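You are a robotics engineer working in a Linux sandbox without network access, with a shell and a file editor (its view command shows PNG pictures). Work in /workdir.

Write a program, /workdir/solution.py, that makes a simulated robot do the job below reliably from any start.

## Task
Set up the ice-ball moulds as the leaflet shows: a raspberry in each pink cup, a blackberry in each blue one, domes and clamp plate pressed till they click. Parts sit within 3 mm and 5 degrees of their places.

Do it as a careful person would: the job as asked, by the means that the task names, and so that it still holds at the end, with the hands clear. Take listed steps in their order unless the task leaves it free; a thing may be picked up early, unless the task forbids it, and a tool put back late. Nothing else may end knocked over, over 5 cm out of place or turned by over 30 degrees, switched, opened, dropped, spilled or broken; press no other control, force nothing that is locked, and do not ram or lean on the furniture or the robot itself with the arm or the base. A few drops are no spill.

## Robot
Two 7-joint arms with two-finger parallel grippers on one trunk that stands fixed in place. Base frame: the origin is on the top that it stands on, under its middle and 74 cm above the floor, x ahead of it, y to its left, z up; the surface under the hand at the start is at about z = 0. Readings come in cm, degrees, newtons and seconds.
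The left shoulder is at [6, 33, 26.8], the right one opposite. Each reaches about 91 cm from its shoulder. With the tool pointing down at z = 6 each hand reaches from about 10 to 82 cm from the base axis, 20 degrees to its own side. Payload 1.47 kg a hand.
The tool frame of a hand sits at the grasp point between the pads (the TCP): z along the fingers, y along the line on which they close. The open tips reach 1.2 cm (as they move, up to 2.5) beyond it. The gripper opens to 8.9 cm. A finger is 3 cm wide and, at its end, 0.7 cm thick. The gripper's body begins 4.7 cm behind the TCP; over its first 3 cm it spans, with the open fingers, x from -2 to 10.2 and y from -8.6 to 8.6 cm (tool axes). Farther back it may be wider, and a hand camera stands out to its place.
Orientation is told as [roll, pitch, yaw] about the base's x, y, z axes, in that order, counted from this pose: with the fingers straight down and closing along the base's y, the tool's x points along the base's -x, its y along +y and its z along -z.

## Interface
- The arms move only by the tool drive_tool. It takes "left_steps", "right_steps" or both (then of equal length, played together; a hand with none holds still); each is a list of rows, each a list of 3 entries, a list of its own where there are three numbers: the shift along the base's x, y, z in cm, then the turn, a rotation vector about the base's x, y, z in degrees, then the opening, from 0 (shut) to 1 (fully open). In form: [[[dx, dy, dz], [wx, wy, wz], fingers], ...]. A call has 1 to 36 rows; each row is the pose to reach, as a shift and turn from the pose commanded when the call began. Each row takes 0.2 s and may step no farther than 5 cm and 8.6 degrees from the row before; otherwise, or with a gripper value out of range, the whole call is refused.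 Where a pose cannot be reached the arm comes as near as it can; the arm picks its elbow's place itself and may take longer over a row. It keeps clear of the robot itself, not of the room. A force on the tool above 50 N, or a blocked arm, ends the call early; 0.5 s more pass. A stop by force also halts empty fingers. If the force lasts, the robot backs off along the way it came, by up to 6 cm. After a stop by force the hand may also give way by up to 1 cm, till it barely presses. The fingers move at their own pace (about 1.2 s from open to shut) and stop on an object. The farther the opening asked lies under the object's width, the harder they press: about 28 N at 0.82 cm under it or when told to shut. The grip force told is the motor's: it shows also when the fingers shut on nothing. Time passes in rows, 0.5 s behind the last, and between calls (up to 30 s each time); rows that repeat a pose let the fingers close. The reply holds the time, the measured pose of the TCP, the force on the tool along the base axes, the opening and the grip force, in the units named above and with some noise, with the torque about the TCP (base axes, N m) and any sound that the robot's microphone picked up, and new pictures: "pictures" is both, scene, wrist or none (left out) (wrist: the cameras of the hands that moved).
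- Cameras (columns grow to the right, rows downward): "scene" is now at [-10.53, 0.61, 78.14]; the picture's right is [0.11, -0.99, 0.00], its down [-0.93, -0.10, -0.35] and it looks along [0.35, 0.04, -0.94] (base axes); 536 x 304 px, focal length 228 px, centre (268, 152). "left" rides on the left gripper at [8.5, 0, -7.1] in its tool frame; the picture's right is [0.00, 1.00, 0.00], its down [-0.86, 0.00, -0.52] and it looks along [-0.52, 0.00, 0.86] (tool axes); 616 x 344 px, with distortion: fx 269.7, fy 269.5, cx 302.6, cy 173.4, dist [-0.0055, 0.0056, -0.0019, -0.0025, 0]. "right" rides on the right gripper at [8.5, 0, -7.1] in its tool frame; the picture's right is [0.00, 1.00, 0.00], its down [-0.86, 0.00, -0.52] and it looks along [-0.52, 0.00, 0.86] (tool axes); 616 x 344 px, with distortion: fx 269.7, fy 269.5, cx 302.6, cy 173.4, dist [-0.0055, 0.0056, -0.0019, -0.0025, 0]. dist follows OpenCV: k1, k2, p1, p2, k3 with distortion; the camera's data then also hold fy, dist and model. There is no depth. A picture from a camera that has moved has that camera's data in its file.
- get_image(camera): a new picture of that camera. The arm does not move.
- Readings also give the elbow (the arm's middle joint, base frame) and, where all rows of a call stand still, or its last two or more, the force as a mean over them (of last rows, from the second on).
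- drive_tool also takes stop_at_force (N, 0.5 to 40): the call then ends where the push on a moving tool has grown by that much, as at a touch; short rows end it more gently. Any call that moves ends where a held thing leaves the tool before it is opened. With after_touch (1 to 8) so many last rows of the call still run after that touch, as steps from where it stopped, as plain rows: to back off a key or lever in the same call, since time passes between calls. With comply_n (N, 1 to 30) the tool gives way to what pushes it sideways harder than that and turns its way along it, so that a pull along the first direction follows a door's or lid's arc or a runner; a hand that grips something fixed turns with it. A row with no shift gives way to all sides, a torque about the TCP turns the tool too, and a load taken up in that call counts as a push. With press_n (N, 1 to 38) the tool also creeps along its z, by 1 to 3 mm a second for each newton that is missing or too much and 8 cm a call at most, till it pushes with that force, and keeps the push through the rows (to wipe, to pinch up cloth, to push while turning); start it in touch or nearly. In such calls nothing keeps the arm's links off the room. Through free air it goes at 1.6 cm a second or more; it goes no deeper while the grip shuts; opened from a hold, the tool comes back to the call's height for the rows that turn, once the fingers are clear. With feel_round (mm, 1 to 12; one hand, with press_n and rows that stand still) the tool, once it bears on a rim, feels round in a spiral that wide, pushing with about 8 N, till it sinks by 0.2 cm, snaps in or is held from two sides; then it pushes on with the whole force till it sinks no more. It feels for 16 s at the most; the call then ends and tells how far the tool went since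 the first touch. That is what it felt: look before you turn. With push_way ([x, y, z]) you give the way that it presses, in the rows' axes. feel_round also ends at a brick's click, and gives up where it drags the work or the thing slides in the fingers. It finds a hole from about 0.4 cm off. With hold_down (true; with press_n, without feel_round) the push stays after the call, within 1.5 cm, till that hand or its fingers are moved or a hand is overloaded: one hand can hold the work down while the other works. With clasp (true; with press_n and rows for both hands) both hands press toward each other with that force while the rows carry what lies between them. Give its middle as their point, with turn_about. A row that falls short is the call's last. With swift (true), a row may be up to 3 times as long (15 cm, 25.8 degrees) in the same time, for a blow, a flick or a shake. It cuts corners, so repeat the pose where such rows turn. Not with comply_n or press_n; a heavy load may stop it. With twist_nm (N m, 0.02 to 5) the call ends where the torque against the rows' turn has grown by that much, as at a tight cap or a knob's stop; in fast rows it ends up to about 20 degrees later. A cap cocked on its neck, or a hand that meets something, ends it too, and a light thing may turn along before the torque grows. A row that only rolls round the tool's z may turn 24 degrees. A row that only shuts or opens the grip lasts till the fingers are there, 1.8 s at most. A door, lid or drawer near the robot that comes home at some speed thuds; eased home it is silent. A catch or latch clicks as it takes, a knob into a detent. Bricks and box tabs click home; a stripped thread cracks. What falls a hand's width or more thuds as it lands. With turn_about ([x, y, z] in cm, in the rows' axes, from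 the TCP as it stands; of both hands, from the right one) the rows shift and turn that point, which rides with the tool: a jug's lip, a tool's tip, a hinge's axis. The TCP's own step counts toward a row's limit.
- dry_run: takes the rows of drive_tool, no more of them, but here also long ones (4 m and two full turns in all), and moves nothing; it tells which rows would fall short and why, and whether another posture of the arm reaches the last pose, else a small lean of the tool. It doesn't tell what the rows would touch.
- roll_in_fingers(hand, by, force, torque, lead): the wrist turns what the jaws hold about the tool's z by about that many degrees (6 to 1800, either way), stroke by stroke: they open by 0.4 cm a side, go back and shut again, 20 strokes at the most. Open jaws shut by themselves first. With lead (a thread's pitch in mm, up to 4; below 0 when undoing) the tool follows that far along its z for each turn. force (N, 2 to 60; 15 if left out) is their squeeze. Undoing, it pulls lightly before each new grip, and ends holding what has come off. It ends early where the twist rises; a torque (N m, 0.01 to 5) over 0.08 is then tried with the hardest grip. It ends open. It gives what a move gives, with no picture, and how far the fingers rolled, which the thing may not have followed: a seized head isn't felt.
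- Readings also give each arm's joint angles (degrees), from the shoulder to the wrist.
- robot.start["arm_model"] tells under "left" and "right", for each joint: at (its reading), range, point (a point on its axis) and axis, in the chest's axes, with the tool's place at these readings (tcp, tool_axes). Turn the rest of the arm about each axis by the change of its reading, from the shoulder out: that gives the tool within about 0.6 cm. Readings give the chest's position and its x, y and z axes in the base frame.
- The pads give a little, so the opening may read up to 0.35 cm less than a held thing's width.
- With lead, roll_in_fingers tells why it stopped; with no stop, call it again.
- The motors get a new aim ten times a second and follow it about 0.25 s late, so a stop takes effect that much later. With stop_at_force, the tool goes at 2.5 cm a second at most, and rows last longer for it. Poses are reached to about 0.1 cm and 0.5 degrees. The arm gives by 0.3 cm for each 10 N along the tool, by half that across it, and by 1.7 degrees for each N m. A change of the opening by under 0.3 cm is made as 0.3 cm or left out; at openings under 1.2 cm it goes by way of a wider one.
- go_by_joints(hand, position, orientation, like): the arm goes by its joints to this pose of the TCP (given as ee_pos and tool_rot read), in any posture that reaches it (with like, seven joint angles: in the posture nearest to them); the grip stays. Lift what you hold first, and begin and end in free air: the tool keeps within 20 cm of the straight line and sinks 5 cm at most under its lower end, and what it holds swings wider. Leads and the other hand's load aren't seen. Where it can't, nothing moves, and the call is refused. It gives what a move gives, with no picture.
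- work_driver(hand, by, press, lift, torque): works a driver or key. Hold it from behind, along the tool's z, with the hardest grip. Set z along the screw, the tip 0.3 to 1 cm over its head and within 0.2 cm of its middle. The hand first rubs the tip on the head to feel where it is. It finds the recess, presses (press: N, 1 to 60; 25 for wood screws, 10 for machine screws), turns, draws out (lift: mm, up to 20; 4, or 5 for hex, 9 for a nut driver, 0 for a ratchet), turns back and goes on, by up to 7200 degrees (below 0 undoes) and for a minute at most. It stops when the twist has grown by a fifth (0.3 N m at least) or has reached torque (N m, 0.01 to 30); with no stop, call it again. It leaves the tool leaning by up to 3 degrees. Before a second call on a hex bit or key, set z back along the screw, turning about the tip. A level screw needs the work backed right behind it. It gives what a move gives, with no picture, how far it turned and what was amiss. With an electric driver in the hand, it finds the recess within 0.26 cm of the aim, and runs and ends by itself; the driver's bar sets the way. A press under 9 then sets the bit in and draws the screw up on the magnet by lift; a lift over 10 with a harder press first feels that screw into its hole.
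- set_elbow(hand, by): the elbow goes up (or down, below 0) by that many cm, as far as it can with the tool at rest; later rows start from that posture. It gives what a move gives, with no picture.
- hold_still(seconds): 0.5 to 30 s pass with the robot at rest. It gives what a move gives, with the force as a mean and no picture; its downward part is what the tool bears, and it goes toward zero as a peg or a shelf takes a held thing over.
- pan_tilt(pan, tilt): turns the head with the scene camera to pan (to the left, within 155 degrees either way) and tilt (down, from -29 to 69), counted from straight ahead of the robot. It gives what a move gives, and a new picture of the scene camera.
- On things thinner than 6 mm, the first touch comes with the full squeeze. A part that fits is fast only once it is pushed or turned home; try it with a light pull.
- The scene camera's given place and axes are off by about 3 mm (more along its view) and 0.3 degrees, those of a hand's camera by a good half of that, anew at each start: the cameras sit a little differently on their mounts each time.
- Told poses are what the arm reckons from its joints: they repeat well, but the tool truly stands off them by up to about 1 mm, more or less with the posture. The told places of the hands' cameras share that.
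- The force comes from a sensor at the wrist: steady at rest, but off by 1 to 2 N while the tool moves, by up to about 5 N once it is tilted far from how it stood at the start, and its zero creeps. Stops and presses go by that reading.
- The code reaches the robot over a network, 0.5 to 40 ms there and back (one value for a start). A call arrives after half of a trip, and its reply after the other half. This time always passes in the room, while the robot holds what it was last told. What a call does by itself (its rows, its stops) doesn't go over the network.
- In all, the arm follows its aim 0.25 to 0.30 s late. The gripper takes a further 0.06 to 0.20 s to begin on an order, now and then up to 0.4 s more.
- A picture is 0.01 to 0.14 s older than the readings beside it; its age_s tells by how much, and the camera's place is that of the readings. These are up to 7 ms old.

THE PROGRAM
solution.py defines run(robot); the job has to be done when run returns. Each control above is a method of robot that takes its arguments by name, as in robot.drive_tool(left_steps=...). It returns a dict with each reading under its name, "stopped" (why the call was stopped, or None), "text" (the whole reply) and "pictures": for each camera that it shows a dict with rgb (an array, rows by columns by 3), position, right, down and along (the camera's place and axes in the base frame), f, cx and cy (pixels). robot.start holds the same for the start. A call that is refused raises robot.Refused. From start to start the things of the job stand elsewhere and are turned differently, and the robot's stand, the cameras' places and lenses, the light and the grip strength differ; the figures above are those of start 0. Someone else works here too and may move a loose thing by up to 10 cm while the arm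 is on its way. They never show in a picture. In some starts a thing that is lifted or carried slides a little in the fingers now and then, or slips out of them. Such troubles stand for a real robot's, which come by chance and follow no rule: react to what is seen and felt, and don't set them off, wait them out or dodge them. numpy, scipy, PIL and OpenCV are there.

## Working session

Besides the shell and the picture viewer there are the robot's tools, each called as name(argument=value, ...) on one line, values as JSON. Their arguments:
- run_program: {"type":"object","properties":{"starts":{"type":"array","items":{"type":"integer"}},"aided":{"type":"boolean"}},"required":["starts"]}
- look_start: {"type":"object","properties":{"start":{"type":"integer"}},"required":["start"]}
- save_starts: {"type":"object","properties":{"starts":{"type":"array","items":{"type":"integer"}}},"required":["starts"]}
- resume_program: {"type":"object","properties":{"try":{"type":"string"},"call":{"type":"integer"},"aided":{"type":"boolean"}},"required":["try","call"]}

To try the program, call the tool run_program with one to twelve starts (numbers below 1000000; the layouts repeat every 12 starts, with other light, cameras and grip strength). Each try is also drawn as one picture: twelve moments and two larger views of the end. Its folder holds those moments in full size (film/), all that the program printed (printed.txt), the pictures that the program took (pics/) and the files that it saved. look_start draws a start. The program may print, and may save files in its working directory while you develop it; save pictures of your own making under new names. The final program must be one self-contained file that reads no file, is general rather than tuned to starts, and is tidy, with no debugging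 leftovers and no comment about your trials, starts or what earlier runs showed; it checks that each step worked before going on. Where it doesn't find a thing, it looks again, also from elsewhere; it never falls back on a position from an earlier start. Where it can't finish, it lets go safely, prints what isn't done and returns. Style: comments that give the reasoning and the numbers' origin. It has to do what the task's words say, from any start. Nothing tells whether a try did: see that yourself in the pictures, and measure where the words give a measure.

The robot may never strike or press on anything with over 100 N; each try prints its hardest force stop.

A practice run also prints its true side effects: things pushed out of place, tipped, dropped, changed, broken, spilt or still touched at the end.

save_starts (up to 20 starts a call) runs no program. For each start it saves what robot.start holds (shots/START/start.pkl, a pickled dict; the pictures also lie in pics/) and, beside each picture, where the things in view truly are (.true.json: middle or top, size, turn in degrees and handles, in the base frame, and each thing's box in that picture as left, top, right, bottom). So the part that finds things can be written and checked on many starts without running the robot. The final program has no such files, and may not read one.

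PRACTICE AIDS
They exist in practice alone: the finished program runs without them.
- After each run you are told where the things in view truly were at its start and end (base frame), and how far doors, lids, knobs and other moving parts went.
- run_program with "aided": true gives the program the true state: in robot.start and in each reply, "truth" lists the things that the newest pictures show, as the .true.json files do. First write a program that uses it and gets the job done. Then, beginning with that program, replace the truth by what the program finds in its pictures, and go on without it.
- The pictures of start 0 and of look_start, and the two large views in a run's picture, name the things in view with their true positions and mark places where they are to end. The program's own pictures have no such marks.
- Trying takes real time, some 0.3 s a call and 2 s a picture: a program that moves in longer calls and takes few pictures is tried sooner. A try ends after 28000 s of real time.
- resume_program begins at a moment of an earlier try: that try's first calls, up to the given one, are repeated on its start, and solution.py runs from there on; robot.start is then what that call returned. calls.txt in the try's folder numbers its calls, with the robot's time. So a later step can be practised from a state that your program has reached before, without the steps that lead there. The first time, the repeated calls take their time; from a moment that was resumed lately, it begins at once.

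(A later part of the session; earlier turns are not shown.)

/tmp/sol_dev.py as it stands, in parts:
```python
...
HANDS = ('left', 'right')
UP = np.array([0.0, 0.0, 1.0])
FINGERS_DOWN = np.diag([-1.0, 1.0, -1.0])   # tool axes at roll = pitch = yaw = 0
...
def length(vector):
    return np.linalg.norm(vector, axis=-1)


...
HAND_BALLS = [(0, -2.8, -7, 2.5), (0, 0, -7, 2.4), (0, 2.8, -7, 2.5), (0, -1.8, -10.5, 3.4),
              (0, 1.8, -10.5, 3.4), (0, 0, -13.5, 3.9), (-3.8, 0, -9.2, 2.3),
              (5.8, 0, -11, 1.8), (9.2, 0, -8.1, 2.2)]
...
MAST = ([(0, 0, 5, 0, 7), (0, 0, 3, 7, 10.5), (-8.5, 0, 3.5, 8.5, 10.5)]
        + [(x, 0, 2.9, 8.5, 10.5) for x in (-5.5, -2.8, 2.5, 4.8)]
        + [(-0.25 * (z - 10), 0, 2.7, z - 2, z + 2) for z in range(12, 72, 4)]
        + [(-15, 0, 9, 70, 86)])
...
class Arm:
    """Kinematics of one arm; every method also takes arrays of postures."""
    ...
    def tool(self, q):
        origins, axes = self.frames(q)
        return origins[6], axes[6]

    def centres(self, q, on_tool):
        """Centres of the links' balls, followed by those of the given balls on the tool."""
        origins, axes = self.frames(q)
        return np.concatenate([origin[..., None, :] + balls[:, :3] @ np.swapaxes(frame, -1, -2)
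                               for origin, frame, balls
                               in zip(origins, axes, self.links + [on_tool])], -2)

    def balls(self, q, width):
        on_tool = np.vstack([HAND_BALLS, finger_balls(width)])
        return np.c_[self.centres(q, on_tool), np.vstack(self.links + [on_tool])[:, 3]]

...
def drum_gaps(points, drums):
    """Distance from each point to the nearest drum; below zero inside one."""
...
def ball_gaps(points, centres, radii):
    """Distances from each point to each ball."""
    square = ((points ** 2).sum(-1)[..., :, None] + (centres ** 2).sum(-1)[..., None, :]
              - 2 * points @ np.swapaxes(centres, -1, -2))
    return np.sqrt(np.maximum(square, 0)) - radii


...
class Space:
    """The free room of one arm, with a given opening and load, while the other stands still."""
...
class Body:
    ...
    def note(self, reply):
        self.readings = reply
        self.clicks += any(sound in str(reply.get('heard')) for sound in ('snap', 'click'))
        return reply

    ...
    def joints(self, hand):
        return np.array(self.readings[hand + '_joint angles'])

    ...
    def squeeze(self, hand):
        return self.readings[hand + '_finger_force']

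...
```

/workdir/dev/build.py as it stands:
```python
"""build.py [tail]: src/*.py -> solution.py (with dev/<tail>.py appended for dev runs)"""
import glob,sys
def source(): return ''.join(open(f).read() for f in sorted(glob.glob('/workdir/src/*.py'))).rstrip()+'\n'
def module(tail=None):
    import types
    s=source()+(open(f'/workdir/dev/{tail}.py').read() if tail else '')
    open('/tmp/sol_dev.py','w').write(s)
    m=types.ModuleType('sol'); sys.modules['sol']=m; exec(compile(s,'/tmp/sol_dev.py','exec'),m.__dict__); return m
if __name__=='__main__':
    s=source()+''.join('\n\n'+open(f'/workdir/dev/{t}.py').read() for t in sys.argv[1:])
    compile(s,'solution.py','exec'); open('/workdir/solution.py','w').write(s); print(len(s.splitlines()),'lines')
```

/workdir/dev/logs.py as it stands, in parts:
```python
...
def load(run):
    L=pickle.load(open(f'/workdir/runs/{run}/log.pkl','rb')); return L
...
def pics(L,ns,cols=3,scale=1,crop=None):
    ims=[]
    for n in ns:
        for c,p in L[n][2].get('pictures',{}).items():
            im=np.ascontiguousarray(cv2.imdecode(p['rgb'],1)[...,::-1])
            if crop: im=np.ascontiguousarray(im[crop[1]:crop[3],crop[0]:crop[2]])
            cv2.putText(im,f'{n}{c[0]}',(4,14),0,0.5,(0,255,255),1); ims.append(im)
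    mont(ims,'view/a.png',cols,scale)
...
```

```bash
cd /workdir; python3 - <<'E'
import sys; sys.argv=sys.argv[:1]
exec(open('dev/logs.py').read())
L=load('021_start3')
for n in (199,211): print([ (k,v) for k,v in L[n][2].items() if 'reach' in k], L[n-1][2]['right_joint angles'],L[n][2]['right_joint angles'])
L=load('021_start10')
print([(n,round(L[n][1].get('left_steps',[[0,0,0]])[-1][2]*8.88,2),L[n][2]['left_gripper_width'],L[n][2]['left_finger_force']) for n in range(184,222)])
L=load('021_start5')
print([(n,round(L[n][1].get('right_steps',[[0,0,0]])[-1][2]*8.88,2),L[n][2]['right_gripper_width'],L[n][2]['right_finger_force']) for n in range(246,290)])
for n in (249,265,277): print([(t['centre'],t['yaw'],t['tilt']) for t in L[n][2].get('truth',[]) if 'blackb' in t['name']])
# all out-of-reach texts
import glob
for d in sorted(glob.glob('runs/021*')):
    L=load(d[5:])
    for n,(a,k,r) in enumerate(L):
        if isinstance(r,str): print(d[5:],n,a,r[:60])
        else:
            for kk,v in r.items():
                if 'reach' in kk: print(d[5:],n,v[:150])
E
python3 dev/logs.py 021_start5 pics 3 0.8 247 265 277 288
```

```text
[('right hand out of reach, approached as far as the arm can', "row 13 (row 13: the arm would meet the robot's body; short by 0.3 cm and 0.0 degrees)")] [0.4, 3.9, -7.5, 143.7, -167.2, -61.1, 13.5] [0.5, 9.5, -6.7, 150.0, -163.4, -49.8, 9.2]
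[('right hand out of reach, approached as far as the arm can', "row 19 (row 19: the arm would meet the robot's body; short by 0.6 cm and 0.0 degrees)")] [52.3, 5.4, 18.4, 142.2, 167.2, -61.8, -10.1] [51.9, 13.8, 16.9, 150.8, 160.7, -46.3, -3.6]
[(184, 2.7, 2.73, 0.1), (185, 2.21, 2.2, 0.1), (186, 2.7, 2.73, 0.1), (187, 2.16, 2.12, 0.0), (188, 2.7, 2.73, 0.0), (189, 2.11, 2.12, 0.1), (190, 2.7, 2.73, 0.0), (191, 2.06, 2.03, 0.6), (192, 2.7, 2.75, 0.0), (193, 2.01, 2.09, 0.8), (194, 2.01, 2.09, 0.5), (195, 2.01, 2.09, 0.6), (196, 2.01, 2.09, 0.8), (197, 2.01, 2.09, 0.9), (198, 2.01, 2.09, 0.4), (199, 2.01, 2.09, 0.5), (200, 2.01, 2.09, 1.1), (201, 2.01, 2.09, 0.3), (202, 2.01, 2.09, 0.8), (203, 2.01, 2.09, 0.9), (204, 2.01, 2.09, 0.8), (205, 0.0, 2.09, 0.5), (206, 2.01, 2.09, 0.7), (207, 2.01, 2.09, 0.4), (208, 2.01, 2.09, 0.9), (209, 2.01, 2.09, 0.2), (210, 2.01, 2.09, 0.6), (211, 2.01, 2.09, 0.8), (212, 2.01, 2.09, 0.0), (213, 2.01, 2.09, 0.4), (214, 2.01, 2.09, 0.5), (215, 2.01, 2.09, 0.1), (216, 2.01, 2.09, 0.4), (217, 0.0, 2.09, 0.6), (218, 8.88, 8.87, 0.1), (219, 0.0, 8.87, 0.2), (220, 8.88, 8.87, 0.1), (221, 0.0, 8.87, 0.1)]
[(246, 3.7, 3.72, 0.1), (247, 2.7, 2.71, 0.1), (248, 2.21, 2.23, 0.0), (249, 2.7, 2.71, 0.0), (250, 2.16, 2.11, 0.0), (251, 2.7, 2.71, 0.0), (252, 2.11, 2.11, 0.1), (253, 2.7, 2.71, 0.2), (254, 2.06, 2.08, 0.8), (255, 2.06, 2.08, 0.4), (256, 2.06, 2.08, 0.5), (257, 2.06, 2.08, 0.2), (258, 2.7, 2.64, 0.1), (259, 2.01, 2.08, 0.8), (260, 2.01, 2.08, 0.1), (261, 2.01, 2.08, 0.4), (262, 2.01, 2.08, 0.0), (263, 2.7, 2.68, 0.0), (264, 1.96, 2.33, 1.2), (265, 1.96, 1.96, 0.1), (266, 1.96, 1.96, 0.1), (267, 1.96, 1.96, 0.2), (268, 1.96, 1.96, 0.0), (269, 1.96, 1.96, 0.1), (270, 0.0, 1.96, 0.2), (271, 3.7, 3.67, 0.0), (272, 0.0, 3.67, 0.1), (273, 0.0, 3.67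, 0.1), (274, 3.7, 3.67, 0.0), (275, 3.7, 3.67, 0.2), (276, 3.7, 3.67, 0.1), (277, 3.7, 3.67, 0.0), (278, 2.7, 2.68, 0.1), (279, 2.21, 2.16, 0.1), (280, 2.7, 2.68, 0.0), (281, 2.16, 2.16, 0.1), (282, 2.7, 2.68, 0.0), (283, 2.11, 2.08, 0.0), (284, 2.7, 2.68, 0.1), (285, 2.06, 2.08, 0.1), (286, 2.7, 2.68, 0.1), (287, 2.01, 2.04, 1.2), (288, 2.01, 2.04, 0.7), (289, 2.01, 2.04, 1.2)]
[([28.9, -9.8, 2.2], -18.0, 65), ([10.8, 17.8, 1.6], 106.0, 0)]
[([28.9, -9.8, 2.2], -18.0, 65), ([10.8, 17.7, 1.6], 106.0, 0)]
[([28.9, -9.8, 2.2], -18.0, 65), ([10.8, 17.7, 1.6], 106.0, 0)]
021_start0 104 row 19 (row 19: the arm would meet the robot's body; short by 0.4 cm and 0.0 degrees)
021_start0 110 go_by_joints it found no way there; nothing moved
021_start0 112 go_by_joints it found no way there; nothing moved
021_start0 113 go_by_joints it found no way there; nothing moved
021_start0 410 go_by_joints it found no way there; nothing moved
021_start1 98 go_by_joints it found no way there; nothing moved
021_start1 99 go_by_joints it found no way there; nothing moved
021_start1 100 go_by_joints it found no way there; nothing moved
021_start1 101 go_by_joints it found no way there; nothing moved
021_start1 121 go_by_joints it found no way there; nothing moved
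021_start3 199 row 13 (row 13: the arm would meet the robot's body; short by 0.3 cm and 0.0 degrees)
021_start3 211 row 19 (row 19: the arm would meet the robot's body; short by 0.6 cm and 0.0 degrees)
021_start3 436 go_by_joints it found no way there; nothing moved
021_start3 590 go_by_joints it found no way there; nothing moved
021_start3 592 go_by_joints it found no way there; nothing moved
021_start3 593 go_by_joints it found no way there; nothing moved
021_start7 87 go_by_joints it found no way there; nothing moved
021_start7 89 go_by_joints it found no way there; nothing moved
021_start7 90 go_by_joints it found no way there; nothing moved
021_start7 91 go_by_joints it found no way there; nothing moved
021_start7 92 go_by_joints it found no way there; nothing moved
021_start7 94 go_by_joints it found no way there; nothing moved
021_start7 95 go_by_joints it found no way there; nothing moved
021_start8 322 go_by_joints it found no way there; nothing moved
021_start8 324 go_by_joints it found no way there; nothing moved
021_start8 325 go_by_joints it found no way there; nothing moved
021_start8 326 go_by_joints it found no way there; nothing moved
021_start8 327 go_by_joints it found no way there; nothing moved
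021_start8 329 go_by_joints it found no way there; nothing moved
021_start8 330 go_by_joints it found no way there; nothing moved
021_start8 331 go_by_joints it found no way there; nothing moved
021_start8 333 go_by_joints it found no way there; nothing moved
021_start8 334 go_by_joints it found no way there; nothing moved
021_start8 335 go_by_joints it found no way there; nothing moved
021_start8 337 go_by_joints it found no way there; nothing moved
021_start8 338 go_by_joints it found no way there; nothing moved
021_start8 340 go_by_joints it found no way there; nothing moved
021_start8 341 go_by_joints it found no way there; nothing moved
021_start8 342 go_by_joints it found no way there; nothing moved
021_start8 343 go_by_joints it found no way there; nothing moved
021_start9 60 go_by_joints it found no way there; nothing moved
021_start9 62 go_by_joints it found no way there; nothing moved
021_start9 134 go_by_joints it found no way there; nothing moved
021_start9 154 go_by_joints it found no way there; nothing moved
021_start9 156 go_by_joints it found no way there; nothing moved
021_start9 157 go_by_joints it found no way there; nothing moved
021_start9 158 go_by_joints it found no way there; nothing moved
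021_start9 160 go_by_joints it found no way there; nothing moved
021_start9 239 go_by_joints it found no way there; nothing moved
021_start9 243 go_by_joints it found no way there; nothing moved
021_start9 244 go_by_joints it found no way there; nothing moved
021_start9 245 go_by_joints it found no way there; nothing moved
021_start9 246 go_by_joints it found no way there; nothing moved
021_start9 247 go_by_joints it found no way there; nothing moved
021_start9 248 go_by_joints it found no way there; nothing moved
021_start9 249 go_by_joints it found no way there; nothing moved
021_start9 251 go_by_joints it found no way there; nothing moved
021_start9 252 go_by_joints it found no way there; nothing moved
021_start9 254 go_by_joints it found no way there; nothing moved
```

```bash
cd /workdir; python3 - <<'E'
import sys; sys.argv=sys.argv[:1]
exec(open('dev/logs.py').read())
L=load('021_start5'); print(L[264][2]['text'][:600])
pics(L,[246,265,277,288],4,1.5,(190,160,420,344))
E
```

```text
time_s: 406.3
left_ee_pos: [-6.21, 66.6, 39.01]
left_tool_rot: [0.0, -0.2, -70.1]
left_ft_force: [0.8, -0.4, -0.2]
left_mean force: [0.83, -0.27, -0.1]
left_moment: [0.05, 0.12, 0.0]
left_gripper_width: 8.88
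left_finger_force: 0.0
left_joint angles: [-108.3, -21.8, -1.3, 111.8, -0.5, 90.3, 0.5]
left_elbow: [7.8, 27.3, 56.0]
right_ee_pos: [10.74, 17.65, 3.83]
right_tool_rot: [0.2, -15.0, -180.0]
right_ft_force: [0.3, 0.1, 0.0]
right_mean force: [0.29, 0.36, -0.14]
right_moment: [-0.01, 0.04, 0.0]
right_gripper_width: 2.33
right_finger_force: 1.2
right_joint angles: [73.1, 26.0, 7.2, 116.6, 17.5
```

View /workdir/view/a.png

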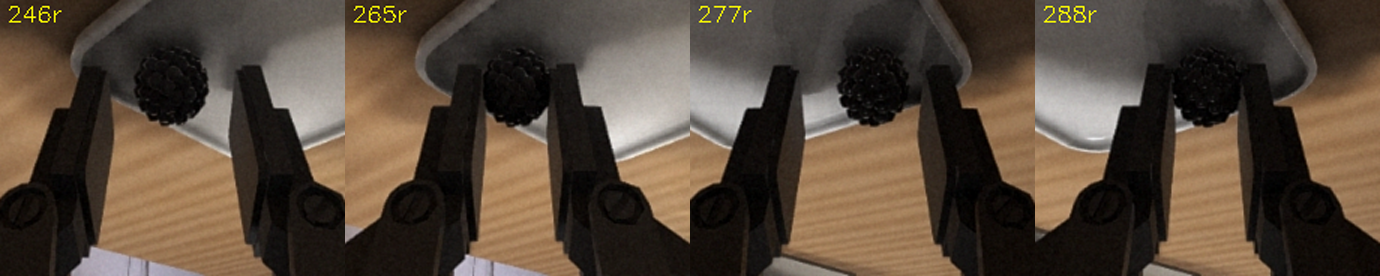

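```bash
cd /workdir; cat > dev/r1.py <<'E'
import sys,glob; runs=sys.argv[1:]; sys.argv=sys.argv[:1]
exec(open('dev/logs.py').read())
out=[]
for d in runs:
    L=load(d); arms={h:Arm(L[0][2],h) for h in HANDS}; last=L[0][2]
    for n,(a,k,r) in enumerate(L):
        if a=='go_by_joints':
            h=k['hand']; o=HANDS[h=='left']; q0=np.array(last[h+'_joint angles']); q1=np.array(k['like']); arm=arms[h]
            sp=Space(arm,arms[o].balls(np.array(last[o+'_joint angles']),last[o+'_gripper_width']),None,[],last[h+'_gripper_width'],(),0,())
            line=np.linspace(q0,q1,30); P=arm.centres(line,sp.on_tool).astype(np.float32)
            own=(ball_gaps(P,P[:,sp.inner],sp.radii[sp.inner])+sp.apart).min(-1)-sp.radii; oth=ball_gaps(P,sp.other[:,:3],sp.other[:,3]).min(-1)-sp.radii; ma=drum_gaps(P,MAST)-sp.radii
            g=[x[:,sp.moving].min() for x in(own,oth,ma)]; pl,_=arm.tool(line)
            out.append((isinstance(r,str),d[4:],n,h[0],np.round(g,1),np.where(sp.moving,own.min(0),99).argmin(),q0.round().astype(int),q1.round().astype(int),pl[0,2].round(),pl[:,2].min().round(),pl[-1,2].round(),np.round(np.array(r[h+'_joint angles'])-q1) if not isinstance(r,str) else 0))
        if not isinstance(r,str) and 'left_joint angles' in r: last=r
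np.set_printoptions(linewidth=200)
if __name__=='__main__':
  seen=set()
  for o in out:
    if o[0] and (o[1],*o[6]) not in seen: seen.add((o[1],*o[6])); print(*o[1:-1])
  print('accepted',sum(not o[0] for o in out))
  for j in range(3): print('smallest accepted',j,[(float(o[4][j]),int(o[5])) for o in sorted((o for o in out if not o[0]),key=lambda o:o[4][j])[:10]])
  print('largest off',[o[-1] for o in sorted((o for o in out if not o[0]),key=lambda o:-np.abs(o[-1]).max())[:6]])
E
python3 dev/r1.py $(ls runs | grep ^021)
```

```text
start0 110 l [ 2.9 40.  16.6] 38 [-26 -45 -15 158 166 -54 -17] [ 22 -36  -8 159  83  -3 -31] 19.0 19.0 29.0
start0 112 l [ 8.6 26.  18.6] 23 [ 10 -41  -6 160 104 -11 -30] [ 48 -39   1 162  37  31 -39] 29.0 22.0 22.0
start0 410 r [15.3  3.8 11.3] 21 [ -9 -11  49 120 -20  94   2] [ -8  29  97 124 -41  69  10] 28.0 16.0 18.0
start1 98 r [12.3 29.9 13.9] 35 [ 17 -50   1 115   0 120  44] [ 124   30 -101  123   45   69    4] 46.0 18.0 20.0
start1 121 r [19.  25.6 14.5] 21 [ 138   28 -101  119   32   48  -17] [ 57  -3 -51 130  19  53 -54] 27.0 15.0 17.0
start3 436 l [15.2 26.5  4.6] 35 [-106  -22   -3  112   -1   90    1] [-91 -58 -10 107  -4 100 -14] 39.0 39.0 57.0
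start3 590 r [12.  42.  19.7] 21 [-97  17 109 137 -50  44   1] [-10 -13  11 117   5  36  26] 17.0 15.0 41.0
start3 592 r [13.9 36.2 23.2] 21 [-79   6 113 132 -38  49  -6] [-44 -11  24  93 -34  29 -18] 18.0 18.0 66.0
start7 87 l [ 7.4 39.5 19.9] 36 [  29  -34  -23  158  154  -47 -110] [  46  -24  -12  154   77   -1 -125] 15.0 15.0 24.0
start7 89 l [11.3 24.1 20.6] 23 [  42  -31  -16  155  100  -16 -121] [  53  -27   -7  152   49   18 -133] 25.0 25.0 27.0
start7 94 l [11.6 17.2 10.6] 23 [  44  -36  -15  154   98  -15 -122] [  60  -17    5  150    6   37 -134] 29.0 16.0 16.0
start8 322 l [ 4.5 30.2 17. ] 38 [ 86 -37 -21 154 166 -58 -26] [ 60 -32 -10 155  83  -4 -73] 18.0 18.0 28.0
start8 324 l [11.7 32.2 19.6] 23 [ 82 -37 -22 153 143 -44 -40] [ 58 -32 -11 155  72   3 -80] 20.0 20.0 29.0
start8 329 l [12.7 30.6 20.5] 23 [ 79 -39 -18 146 145 -46 -44] [ 55 -40 -11 154  55  17 -89] 25.0 25.0 35.0
start8 333 l [13.4 35.  21.9] 35 [ 80 -47 -20 148 141 -44 -42] [ 59 -39 -11 148  76  -3 -82] 27.0 27.0 41.0
start8 337 l [13.  35.9 21.6] 23 [ 78 -52 -23 148 140 -46 -45] [ 56 -39 -12 152  70   2 -83] 28.0 28.0 37.0
start8 340 l [11.9 28.3 20.1] 23 [ 67 -48 -16 153  98 -15 -66] [  34  -26    0  156    0   50 -121] 37.0 15.0 15.0
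start9 60 r [15.9  2.3  2.9] 35 [ 85  60  53  57 -50  95 -22] [ 80  31  34  86 -35  81 -27] 13.0 13.0 19.0
start9 62 r [16.5  1.9  3. ] 35 [ 80  48  44  72 -44  89 -23] [ 80  31  35  86 -36  84 -24] 14.0 14.0 20.0
start9 134 r [14.7  5.7 12.1] 35 [-51   5  99 123 -65  65 -44] [ 167    0 -101   98   22  104  -24] 27.0 24.0 35.0
start9 154 r [11.9 17.8  6.6] 34 [ 164   20 -104  132   24   82  -51] [ 24 -50   0 115   0 120  92] 15.0 15.0 46.0
start9 156 r [16.7 13.7  5.7] 35 [162  10 -99 124  34  88 -53] [114 -13 -54 138  26  67  11] 20.0 17.0 18.0
start9 160 r [13.  13.2  3.6] 21 [160 -10 -94 126  31  86 -47] [ 47 -22   1 156  22  46  80] 22.0 13.0 13.0
start9 239 r [18.1 41.   7.1] 35 [151 -21  18  99 -49  73 148] [162 -61  30  85 -70  64 150] 61.0 61.0 94.0
start9 243 r [ 7.5 19.8 17.6] 58 [ 54 -26   5 136 -66  31  81] [ -18   -1    7  156 -132  -56   22] 40.0 14.0 15.0
start9 251 r [ 8.4 29.9 19.1] 58 [ 19 -18  12 151 -91  -4  57] [ -21   -3   -3  153 -139  -57   17] 21.0 14.0 15.0
start9 254 r [12.6 33.5 19.2] 21 [  15  -14   11  156 -100   -6   50] [  -9   -4    2  149 -117  -43   30] 14.0 14.0 17.0
accepted 804
smallest accepted 0 [(2.3, 58), (2.7, 58), (2.9, 38), (2.9, 58), (3.2, 58), (3.3, 58), (3.4, 58), (4.4, 38), (4.4, 38), (4.5, 38)]
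smallest accepted 1 [(2.1, 35), (2.1, 35), (2.2, 35), (2.2, 35), (2.2, 21), (2.3, 21), (2.3, 21), (2.3, 36), (2.3, 35), (2.7, 21)]
smallest accepted 2 [(1.8, 21), (2.2, 35), (2.3, 21), (2.4, 22), (2.5, 35), (2.5, 35), (2.6, 49), (2.6, 35), (2.6, 21), (2.7, 35)]
largest off [array([ 17.,  29.,   5., -35., 145., -85., 209.]), array([-66.,  44., -11.,  -4.,  86.,  26., -48.]), array([-76.,  12.,   6.,  -4.,  51.,  20., -51.]), array([-63., -36.,   1.,  34.,   1.,   3.,  57.]), array([-30.,  -0.,  30.,  -0.,   1.,   0.,  -0.]), array([ 21.,   4.,  11.,  -0., -28.,   1.,  16.])]
```

```bash
cd /workdir; cat > /tmp/t.py <<'E'
src=open('dev/r1.py').read().split("if __name__")[0]; exec(src)
arm=arms
for o in sorted((o for o in out if not o[0]),key=lambda o:-np.abs(o[-1]).max())[:14]:
    a=arms['left' if o[3]=='l' else 'right']; q0,q1=o[6].astype(float),o[7].astype(float); q2=q1+o[-1]
    A=a.balls(q1,4)[:,:3]; PA=a.centres(np.linspace(q0,q1,20),np.array(HAND_BALLS)); PB=a.centres(np.linspace(q0,q2,20),np.array(HAND_BALLS))
    pl,_=a.tool(np.linspace(q0,q1,17)); st=length(pl-np.linspace(pl[0],pl[-1],17)).max()
    print(o[1],o[2],o[3],o[4],o[6],o[7],'off',o[-1].astype(int),'dev',length(PA-PB).max().round(1),'stray',st.round(1))
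E
python3 /tmp/t.py $(ls runs | grep ^021); python3 - <<'E'
import pickle
L=pickle.load(open('/workdir/runs/021_start9/log.pkl','rb'))
for n in range(0,400):
    if L[n][0]=='go_by_joints' and not isinstance(L[n][2],str): print({k:v for k,v in L[n][2].items() if k not in('text','pictures','truth') and not k.startswith(('left_','right_','chest'))}); break
E
```

```text
start6 283 l [17.6 17.1  5.3] [ 19 -22   9 122   0  42 -32] [ 56 -62  19 133  -1  33 -76] off [ 17  29   5 -35 145 -85 209] dev 19.4 stray 6.2
start9 468 l [16.5 33.2  9.3] [-104  -22    0  112    0   90    0] [-21 -75 -31  96 -20  58 -61] off [-66  44 -11  -4  86  26 -48] dev 29.8 stray 12.1
start3 356 r [12.3 37.8 19.7] [ 41 -50   1 115   1 120  34] [ 20 -72 -11 121  -9  82  15] off [-76  12   6  -4  51  20 -51] dev 32.4 stray 3.3
start0 350 r [10.9  7.  10.8] [ 10 -32   1 164   0  48  34] [ 73   4   0 131   0  46 -23] off [-63 -36   1  34   1   3  57] dev 54.9 stray 6.8
start11 29 l [18.  40.5 19.3] [-38   3  -3 131   0  46   4] [ 30  -1   0 136   0  45 -33] off [-30   0  30   0   1   0   0] dev 4.1 stray 8.1
start3 464 l [14.4 21.8  5.3] [-13 -46   7 116  -6 106   2] [-116  -64    5   76   11   74    8] off [ 21   4  11   0 -28   1  16] dev 9.4 stray 11.3
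start0 65 r [15.9  3.5  6.5] [ 66   5   4 134  -2  26   5] [ 54   1  31 136  -7  39  -9] off [ 18   0 -18   0   0   0   0] dev 2.5 stray 0.7
start5 36 l [16.5  2.3  4.1] [ 52   6  42 129  -6  46  -6] [ 66   0  18 132 -29  41  -3] off [-18   0  18   0   0   0   0] dev 2.5 stray 0.6
start11 249 l [17.9 12.5 12.8] [ 35  -3  -5 136  -1  47  -4] [ 70   1   0 130   0  49  -5] off [-17   0  16   0  -1   0   1] dev 2.4 stray 2.7
start8 51 l [16.1 42.4 19.3] [ -2  -8  -1 144   0  44  -3] [ 26  -2   0 138   0  45  37] off [-15   0  15   0   1   0  -1] dev 2.1 stray 1.3
start9 256 r [ 9.3 30.4 19.2] [   3  -13   14  147 -111  -30   36] [ -36    0   -4  156 -123  -60   20] off [ 14   0 -14   0   0   0   0] dev 1.9 stray 3.2
start1 77 r [14.1 37.1 20.3] [ -9  -3  44 137   3  45  41] [-26   3  51 123 -16  42  39] off [ 13   0 -13   0   1   0  -1] dev 1.8 stray 0.7
start0 378 r [16.1  4.3 11. ] [ 28   6  45 130  -6  47 -19] [119   2 -48 124   7  52 -30] off [-11   0  11   0  -1   0   1] dev 1.5 stray 1.2
start1 45 r [17.9 37.4 20.1] [ 39  -2  -5 137   0  45  44] [ 81  -2 -46 137  -2  45  45] off [-11   0  10   0   1   0   0] dev 1.5 stray 0.1
{'stopped': None, 'time_s': 8.7, 'head pan, tilt': [0.0, 62.0]}
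```

```bash
cd /workdir; cat > /tmp/t.py <<'E'
src=open('dev/r1.py').read().split("if __name__")[0].replace("out.append((isinstance(r,str),","HOLD.append(last[h+'_finger_force']>.3); out.append((isinstance(r,str),"); HOLD=[]; exec(src)
from scipy.spatial.transform import Slerp
R=[]
for o,hold in zip(out,HOLD):
    a=arms['left' if o[3]=='l' else 'right']; q0,q1=o[6].astype(float),o[7].astype(float)
    pl,ax=a.tool(np.linspace(q0,q1,33)); t=np.degrees(np.arccos(-ax[:,2,2].clip(-1,1)))
    up0=ax[0].T@UP; tl=np.degrees(np.arccos((np.swapaxes(ax,1,2)@UP@up0).clip(-1,1)))
    st=length(pl-np.linspace(pl[0],pl[-1],33)).max()
    R.append((o[0],hold,o[1],o[2],round(t[0]),round(t.max()),round(t[-1]),round(tl.max()),round(tl[-1]),round(st,1),round(pl[[0,-1],2].min()-pl[:,2].min(),1)))
print('refused: hold run n tilt0 max end | loadtilt max end | stray sink'); seen=set()
for r in R:
    if r[0] and (r[2],r[4]) not in seen: seen.add((r[2],r[4])); print(*r[1:])
print('accepted holding, by excess'); [print(*r[1:]) for r in sorted((r for r in R if not r[0] and r[1]),key=lambda r:-r[7])[:10]]
print('accepted not holding'); [print(*r[1:]) for r in sorted((r for r in R if not r[0] and not r[1]),key=lambda r:-r[7])[:4]]
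E
python3 /tmp/t.py $(ls runs | grep ^021)
```

```text
refused: hold run n tilt0 max end | loadtilt max end | stray sink
True start0 110 13 57 57 59 59 14.8 0.1
True start0 112 58 60 35 43 43 10.4 0.0
True start0 410 39 39 9 30 30 7.1 1.9
True start1 98 5 40 12 39 16 8.8 2.9
True start1 121 22 22 17 20 19 6.6 1.5
False start3 436 0 31 31 31 31 2.6 0.0
True start3 590 22 40 40 52 52 10.2 1.7
True start3 592 23 74 74 59 59 13.2 0.0
True start7 87 11 50 50 46 46 10.5 0.0
True start7 89 51 55 46 33 33 5.2 0.0
True start7 94 58 59 10 59 59 12.5 0.0
True start8 322 4 57 57 60 60 7.1 0.3
True start8 324 26 58 56 59 59 5.8 0.0
True start8 329 32 68 59 74 74 9.5 0.0
True start8 333 39 71 71 81 81 4.9 0.0
True start8 337 41 70 66 81 81 6.4 0.0
True start8 340 70 71 0 75 70 12.0 0.0
True start9 60 15 21 21 9 9 1.5 0.0
True start9 62 20 23 23 5 5 0.3 0.0
True start9 134 52 52 31 60 60 7.1 2.4
True start9 154 27 44 5 31 31 7.8 0.4
True start9 156 37 40 37 25 25 2.3 1.0
True start9 160 51 51 15 53 53 2.7 0.0
True start9 239 62 126 126 69 69 8.9 0.0
True start9 251 46 46 38 16 16 4.7 0.6
accepted holding, by excess
True start6 285 81 95 83 162 162 7.0 0.0
True start9 241 104 104 5 106 106 11.9 0.0
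True start6 286 83 83 0 92 83 9.0 0.0
True start8 345 71 71 1 72 70 8.4 0.0
True start0 115 70 70 1 69 69 13.1 0.0
True start9 238 44 61 61 64 64 7.3 0.0
True start3 357 48 48 16 63 63 9.9 0.0
True start5 292 61 61 11 63 62 9.2 0.0
True start7 97 60 60 0 60 60 9.2 0.0
True start3 572 21 57 57 59 59 7.6 0.0
accepted not holding
False start3 465 94 94 0 94 94 12.3 0.0
False start3 464 11 93 93 90 90 11.4 0.0
False start9 468 0 90 90 90 90 12.1 0.0
False start3 217 30 70 70 72 72 8.5 0.0
```

```bash
cd /workdir; cat > /tmp/t.py <<'E'
src=open('dev/r1.py').read().split("if __name__")[0].replace("out.append((isinstance(r,str),","HOLD.append(last[h+'_finger_force']>.3); out.append((isinstance(r,str),"); HOLD=[]; exec(src)
from scipy.spatial.transform import Slerp
R=[]
for o,hold in zip(out,HOLD):
    a=arms['left' if o[3]=='l' else 'right']; q0,q1=o[6].astype(float),o[7].astype(float)
    pl,ax=a.tool(np.linspace(q0,q1,33)); ro=Rotation.from_matrix(ax); sl=Slerp([0,1],ro[[0,-1]])(np.linspace(0,1,33))
    dev=np.degrees((ro*sl.inv()).magnitude()).max()
    up0=ax[0].T@UP; tl=np.degrees(np.arccos((np.swapaxes(ax,1,2)@UP@up0).clip(-1,1)))
    t=np.degrees(np.arccos(-ax[:,2,2].clip(-1,1)))
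    R.append((o[0],hold,o[1][5:],o[2],round(dev),round(tl.max()-tl[-1]),round(t.max()-max(t[0],t[-1])),round(tl[-1]),int(np.abs(q1-q0).max()),int(q0[2]),int(q1[2]),int(q1[5])))
print('run n slerpdev loadexcess tiltexcess loadtilt maxdq q3a q3b q6b')
print('refused',*[str(r[2:]).replace(' ','').replace("'",'') for r in R if r[0]][::2])
A=[r for r in R if not r[0] and r[1]]
print('acc by dev',*[str(r[2:]).replace(' ','').replace("'",'') for r in sorted(A,key=lambda r:-r[4])[:12]])
print('acc by q3b',*[str(r[2:]).replace(' ','').replace("'",'') for r in sorted(A,key=lambda r:-abs(r[10]))[:8]])
print('acc by q6b',*[str(r[2:]).replace(' ','').replace("'",'') for r in sorted(A,key=lambda r:abs(r[11]))[:8]])
E
python3 /tmp/t.py $(ls runs | grep ^021)
```

```text
run n slerpdev loadexcess tiltexcess loadtilt maxdq q3a q3b q6b
refused (0,110,10,0,0,59,83,-15,-8,-3) (0,113,1,0,1,35,52,-6,-3,18) (1,98,36,24,28,16,107,1,-101,69) (1,100,27,18,18,15,93,1,-83,69) (1,121,10,1,0,19,81,-101,-51,53) (3,590,14,0,0,52,98,109,11,36) (3,593,29,0,17,20,143,113,0,120) (7,89,2,0,4,33,51,-16,-7,18) (7,91,4,0,5,41,66,-16,-1,28) (7,94,7,0,2,59,92,-15,5,37) (8,322,13,0,0,60,83,-21,-10,-4) (8,325,7,0,0,58,61,-22,-14,-4) (8,327,7,0,0,61,60,-22,-14,-6) (8,330,9,0,2,70,70,-18,-9,4) (8,333,8,0,0,81,65,-20,-11,-3) (8,335,15,0,14,78,86,-20,-5,14) (8,338,7,0,0,74,59,-23,-14,-5) (8,341,2,0,1,41,31,-16,-10,2) (8,343,38,7,1,70,201,-16,0,50) (9,62,1,0,0,5,17,44,35,84) (9,154,26,0,18,31,143,-104,0,120) (9,157,11,3,2,33,129,-99,-1,44) (9,160,9,0,0,53,127,-94,1,46) (9,243,24,15,0,20,87,5,7,-56) (9,245,8,0,0,32,63,5,2,-32) (9,247,19,6,1,34,86,5,3,-47) (9,249,7,0,0,27,61,5,18,-30) (9,252,4,0,0,9,45,12,9,-49)
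acc by dev (3,53,180,1,0,2,236,4,0,51) (3,555,180,1,1,0,251,44,0,44) (8,92,180,0,0,1,161,0,0,46) (6,381,178,15,0,13,229,4,-11,52) (6,286,30,9,0,83,107,14,0,45) (8,345,28,2,0,70,159,-14,0,50) (9,242,26,0,0,57,88,-1,3,32) (1,102,25,11,11,29,79,1,-78,79) (3,357,20,0,0,63,70,-5,1,58) (9,216,20,16,0,5,205,-2,0,62) (9,522,19,4,0,11,88,49,34,-27) (6,357,15,10,10,4,83,0,37,62)
acc by q3b (3,591,0,0,0,7,14,109,118,49) (3,597,1,0,0,12,19,-100,-117,58) (3,573,6,0,0,57,48,100,114,61) (3,598,1,0,0,20,18,-116,-114,61) (3,589,2,0,0,22,31,114,112,42) (7,178,2,0,0,22,42,109,112,49) (7,162,5,0,0,51,56,100,109,61) (9,117,0,0,0,10,12,107,108,74)
acc by q6b (0,114,0,0,0,19,14,-6,1,0) (7,96,1,0,0,16,25,-15,-14,0) (8,344,1,0,1,21,42,-16,-14,-4) (6,285,13,0,12,162,109,29,14,-5) (9,250,5,0,0,32,36,5,13,-5) (9,354,3,0,0,32,72,38,23,5) (9,253,0,0,0,12,10,12,13,-6) (0,111,7,0,0,58,65,-15,-7,-11)
```

```bash
cd /workdir; sed -n 318,326p runs/021_start8/calls.txt | cut -c1-150; cat > dev/x_joint.py <<'E'
def run(robot):
    b=Body(robot) if 'arm_model' in robot.start else None
    if b is None:
        import pickle; st=dict(robot.start); st['arm_model']=pickle.load(open('/workdir/shots/8/start.pkl','rb'))['arm_model']
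        class R: pass
        r=R(); r.start=st; b=Body(r); b.robot=robot
    h='left'; arm=b.arms[h]
    def go(q):
        q=np.array(q,float); p,a=arm.tool(q); ang=Rotation.from_matrix(a@FINGERS_DOWN).as_euler('xyz',degrees=True); q0=b.joints(h)
        try: r=b.note(robot.go_by_joints(hand=h,position=p.tolist(),orientation=ang.tolist(),like=q.tolist())); o=np.abs(b.joints(h)-q).max(); print('ok%.0f'%o,end=' '); return True
        except robot.Refused as e: print('REF',end=' '); return False
    A=np.array([86,-37,-21,154,166,-58,-26.]); B=np.array([67,-48,-16,153,98,-15,-66.]); C=np.array([34,-26,0,156,0,50,-121.]); D=np.array([60,-32,-10,155,83,-4,-73.])
    print('held',b.squeeze(h),b.joints(h))
    if b.squeeze(h)<1:
        go([-47,-35,0,120,0,90,0]); go([34,-35,0,120,0,90,-60]); go(C); print('|',end=' ')
        for q in (A,D,A,B,C,B,A,C,A): go(q)
        return
    for n in (8,3,2):
        print('n',n,end=' ')
        for a,c in((A,B),(B,C),(C,B),(B,A)):
            for q in np.linspace(a,c,n+1)[1:]: go(q)
            print('|',end=' ')
        print(b.joints(h))
E
python3 dev/build.py x_joint
```

```text
318 485.8 s drive_tool
319 486.5 s drive_tool
320 488.6 s drive_tool
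321 489.6 s go_by_joints
322 490.8 s go_by_joints
323 491.7 s go_by_joints
324 492.7 s go_by_joints
325 493.6 s go_by_joints
326 495.2 s go_by_joints
1709 lines
```

resume_program(try="021_start8", call=321, aided=true)

```text
start 8: the program ran to its end; ended at 534 s after 52 calls; force stops 0; side effects: im dome4 is still touched; picture: runs/022_start8/film.png
truly, at the start (base frame, cm): white mould tray middle [37.2, 15.3, 3.5], turned -49.0 degrees; pink mould cup middle [31.1, 54.4, 1.8], turned 160.0 degrees; large raspberry middle [55.2, 49.6, 1.6], turned -135.0 degrees; pink mould cup middle [28.9, 33.7, 1.8], turned 108.0 degrees; large raspberry middle [51.5, 45.9, 1.6], turned -85.0 degrees; blue mould cup middle [62.0, 36.4, 1.8], turned -100.0 degrees; large blackberry middle [55.2, 42.2, 1.6], turned -35.0 degrees; blue mould cup middle [43.7, 34.7, 1.8], turned 10.0 degrees; large blackberry middle [58.9, 45.9, 1.6], turned 15.0 degrees; frosted dome middle [17.5, 5.8, 2.3], turned -114.0 degrees; frosted dome middle [11.2, 15.4, 2.3], turned 59.0 degrees; frosted dome middle [25.5, -3.6, 2.3], turned -30.0 degrees; frosted dome middle [23.3, 26.2, 2.3], turned 146.0 degrees; teal clamp plate middle [10.3, -15.0, 1.7], turned -79.0 degrees; leaflet middle [54.5, 0.4, 13.3], turned -132.0 degrees; square berry dish middle [55.2, 45.9, 0.5], turned -135.0 degrees
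truly, at the end (base frame, cm): white mould tray middle [37.2, 15.3, 3.5], turned -49.0 degrees; pink mould cup middle [36.7, 9.4, 2.2], turned 50.0 degrees; large raspberry middle [37.7, 21.4, 2.3], turned -103.0 degrees; pink mould cup middle [37.7, 21.4, 2.2], turned -167.0 degrees; large raspberry middle [37.0, 9.5, 2.2], turned 115.0 degrees; blue mould cup middle [31.2, 15.7, 2.2], turned 61.0 degrees; large blackberry middle [31.5, 15.5, 2.2], turned -113.0 degrees; blue mould cup middle [43.2, 14.9, 2.2], turned 23.0 degrees; large blackberry middle [43.1, 14.8, 2.3], turned 17.0 degrees; frosted dome middle [43.2, 14.9, 5.6], turned -73.0 degrees; frosted dome middle [36.7, 9.4, 5.6], turned 11.0 degrees; frosted dome middle [15.6, 20.0, 15.4], turned 151.0 degrees; teal clamp plate middle [10.3, -15.0, 1.7], turned -79.0 degrees; leaflet middle [54.5, 0.4, 13.3], turned -132.0 degrees
held 27.1 [ 86.3 -36.8 -20.8 154.  166.1 -58.1 -25.8]
n 8 ok1 ok0 ok1 ok0 ok1 ok1 ok2 ok1 | ok1 ok2 ok1 ok2 ok2 ok1 ok1 ok2 | ok2 ok1 ok1 ok1 ok1 ok1 ok1 ok2 | ok2 ok1 ok0 ok1 ok1 ok0 ok2 ok1 | [ 85.4 -37.  -20.8 154.  166.3 -57.9 -26.6]
n 3 ok0 ok1 ok3 | REF REF REF | REF REF ok3 | ok1 ok1 ok1 | [ 85.  -36.9 -20.2 154.1 166.5 -57.8 -26.5]
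n 2 ok1 ok2 | REF REF | REF ok2 | ok0 ok1 | [ 85.2 -36.9 -20.5 154.1 166.3 -57.8 -26.4]
```

run_program(starts=[8], aided=true)

```text
start 8: the program ran to its end; ended at 29 s after 12 calls; force stops 0; side effects: none; picture: runs/023_start8/film.png
truly, at the start (base frame, cm): white mould tray middle [37.2, 15.3, 3.5], turned -49.0 degrees; pink mould cup middle [31.1, 54.4, 1.8], turned 160.0 degrees; large raspberry middle [55.2, 49.6, 1.6], turned -135.0 degrees; pink mould cup middle [28.9, 33.7, 1.8], turned 108.0 degrees; large raspberry middle [51.5, 45.9, 1.6], turned -85.0 degrees; blue mould cup middle [62.0, 36.4, 1.8], turned -100.0 degrees; large blackberry middle [55.2, 42.2, 1.6], turned -35.0 degrees; blue mould cup middle [43.7, 34.7, 1.8], turned 10.0 degrees; large blackberry middle [58.9, 45.9, 1.6], turned 15.0 degrees; frosted dome middle [17.5, 5.8, 2.3], turned -114.0 degrees; frosted dome middle [11.2, 15.4, 2.3], turned 59.0 degrees; frosted dome middle [25.5, -3.6, 2.3], turned -30.0 degrees; frosted dome middle [23.3, 26.2, 2.3], turned 146.0 degrees; teal clamp plate middle [10.3, -15.0, 1.7], turned -79.0 degrees; leaflet middle [54.5, 0.4, 13.3], turned -132.0 degrees; square berry dish middle [55.2, 45.9, 0.5], turned -135.0 degrees
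truly, at the end (base frame, cm): white mould tray middle [37.2, 15.3, 3.5], turned -49.0 degrees; pink mould cup middle [31.1, 54.4, 1.8], turned 160.0 degrees; large raspberry middle [55.2, 49.6, 1.6], turned -135.0 degrees; pink mould cup middle [28.9, 33.7, 1.8], turned 108.0 degrees; large raspberry middle [51.5, 45.9, 1.6], turned -85.0 degrees; blue mould cup middle [62.0, 36.4, 1.8], turned -100.0 degrees; large blackberry middle [55.2, 42.2, 1.6], turned -35.0 degrees; blue mould cup middle [43.7, 34.7, 1.8], turned 10.0 degrees; large blackberry middle [58.9, 45.9, 1.6], turned 15.0 degrees; frosted dome middle [17.5, 5.8, 2.3], turned -114.0 degrees; frosted dome middle [11.2, 15.4, 2.3], turned 59.0 degrees; frosted dome middle [25.5, -3.6, 2.3], turned -30.0 degrees; frosted dome middle [23.3, 26.2, 2.3], turned 146.0 degrees; teal clamp plate middle [10.3, -15.0, 1.7], turned -79.0 degrees; leaflet middle [54.5, 0.4, 13.3], turned -132.0 degrees
held 0.0 [-47.1 -21.2  14.8 118.9   5.4  81.7 146.1]
ok0 ok0 ok1 | ok1 REF ok1 REF ok1 REF ok1 ok1 ok1
```

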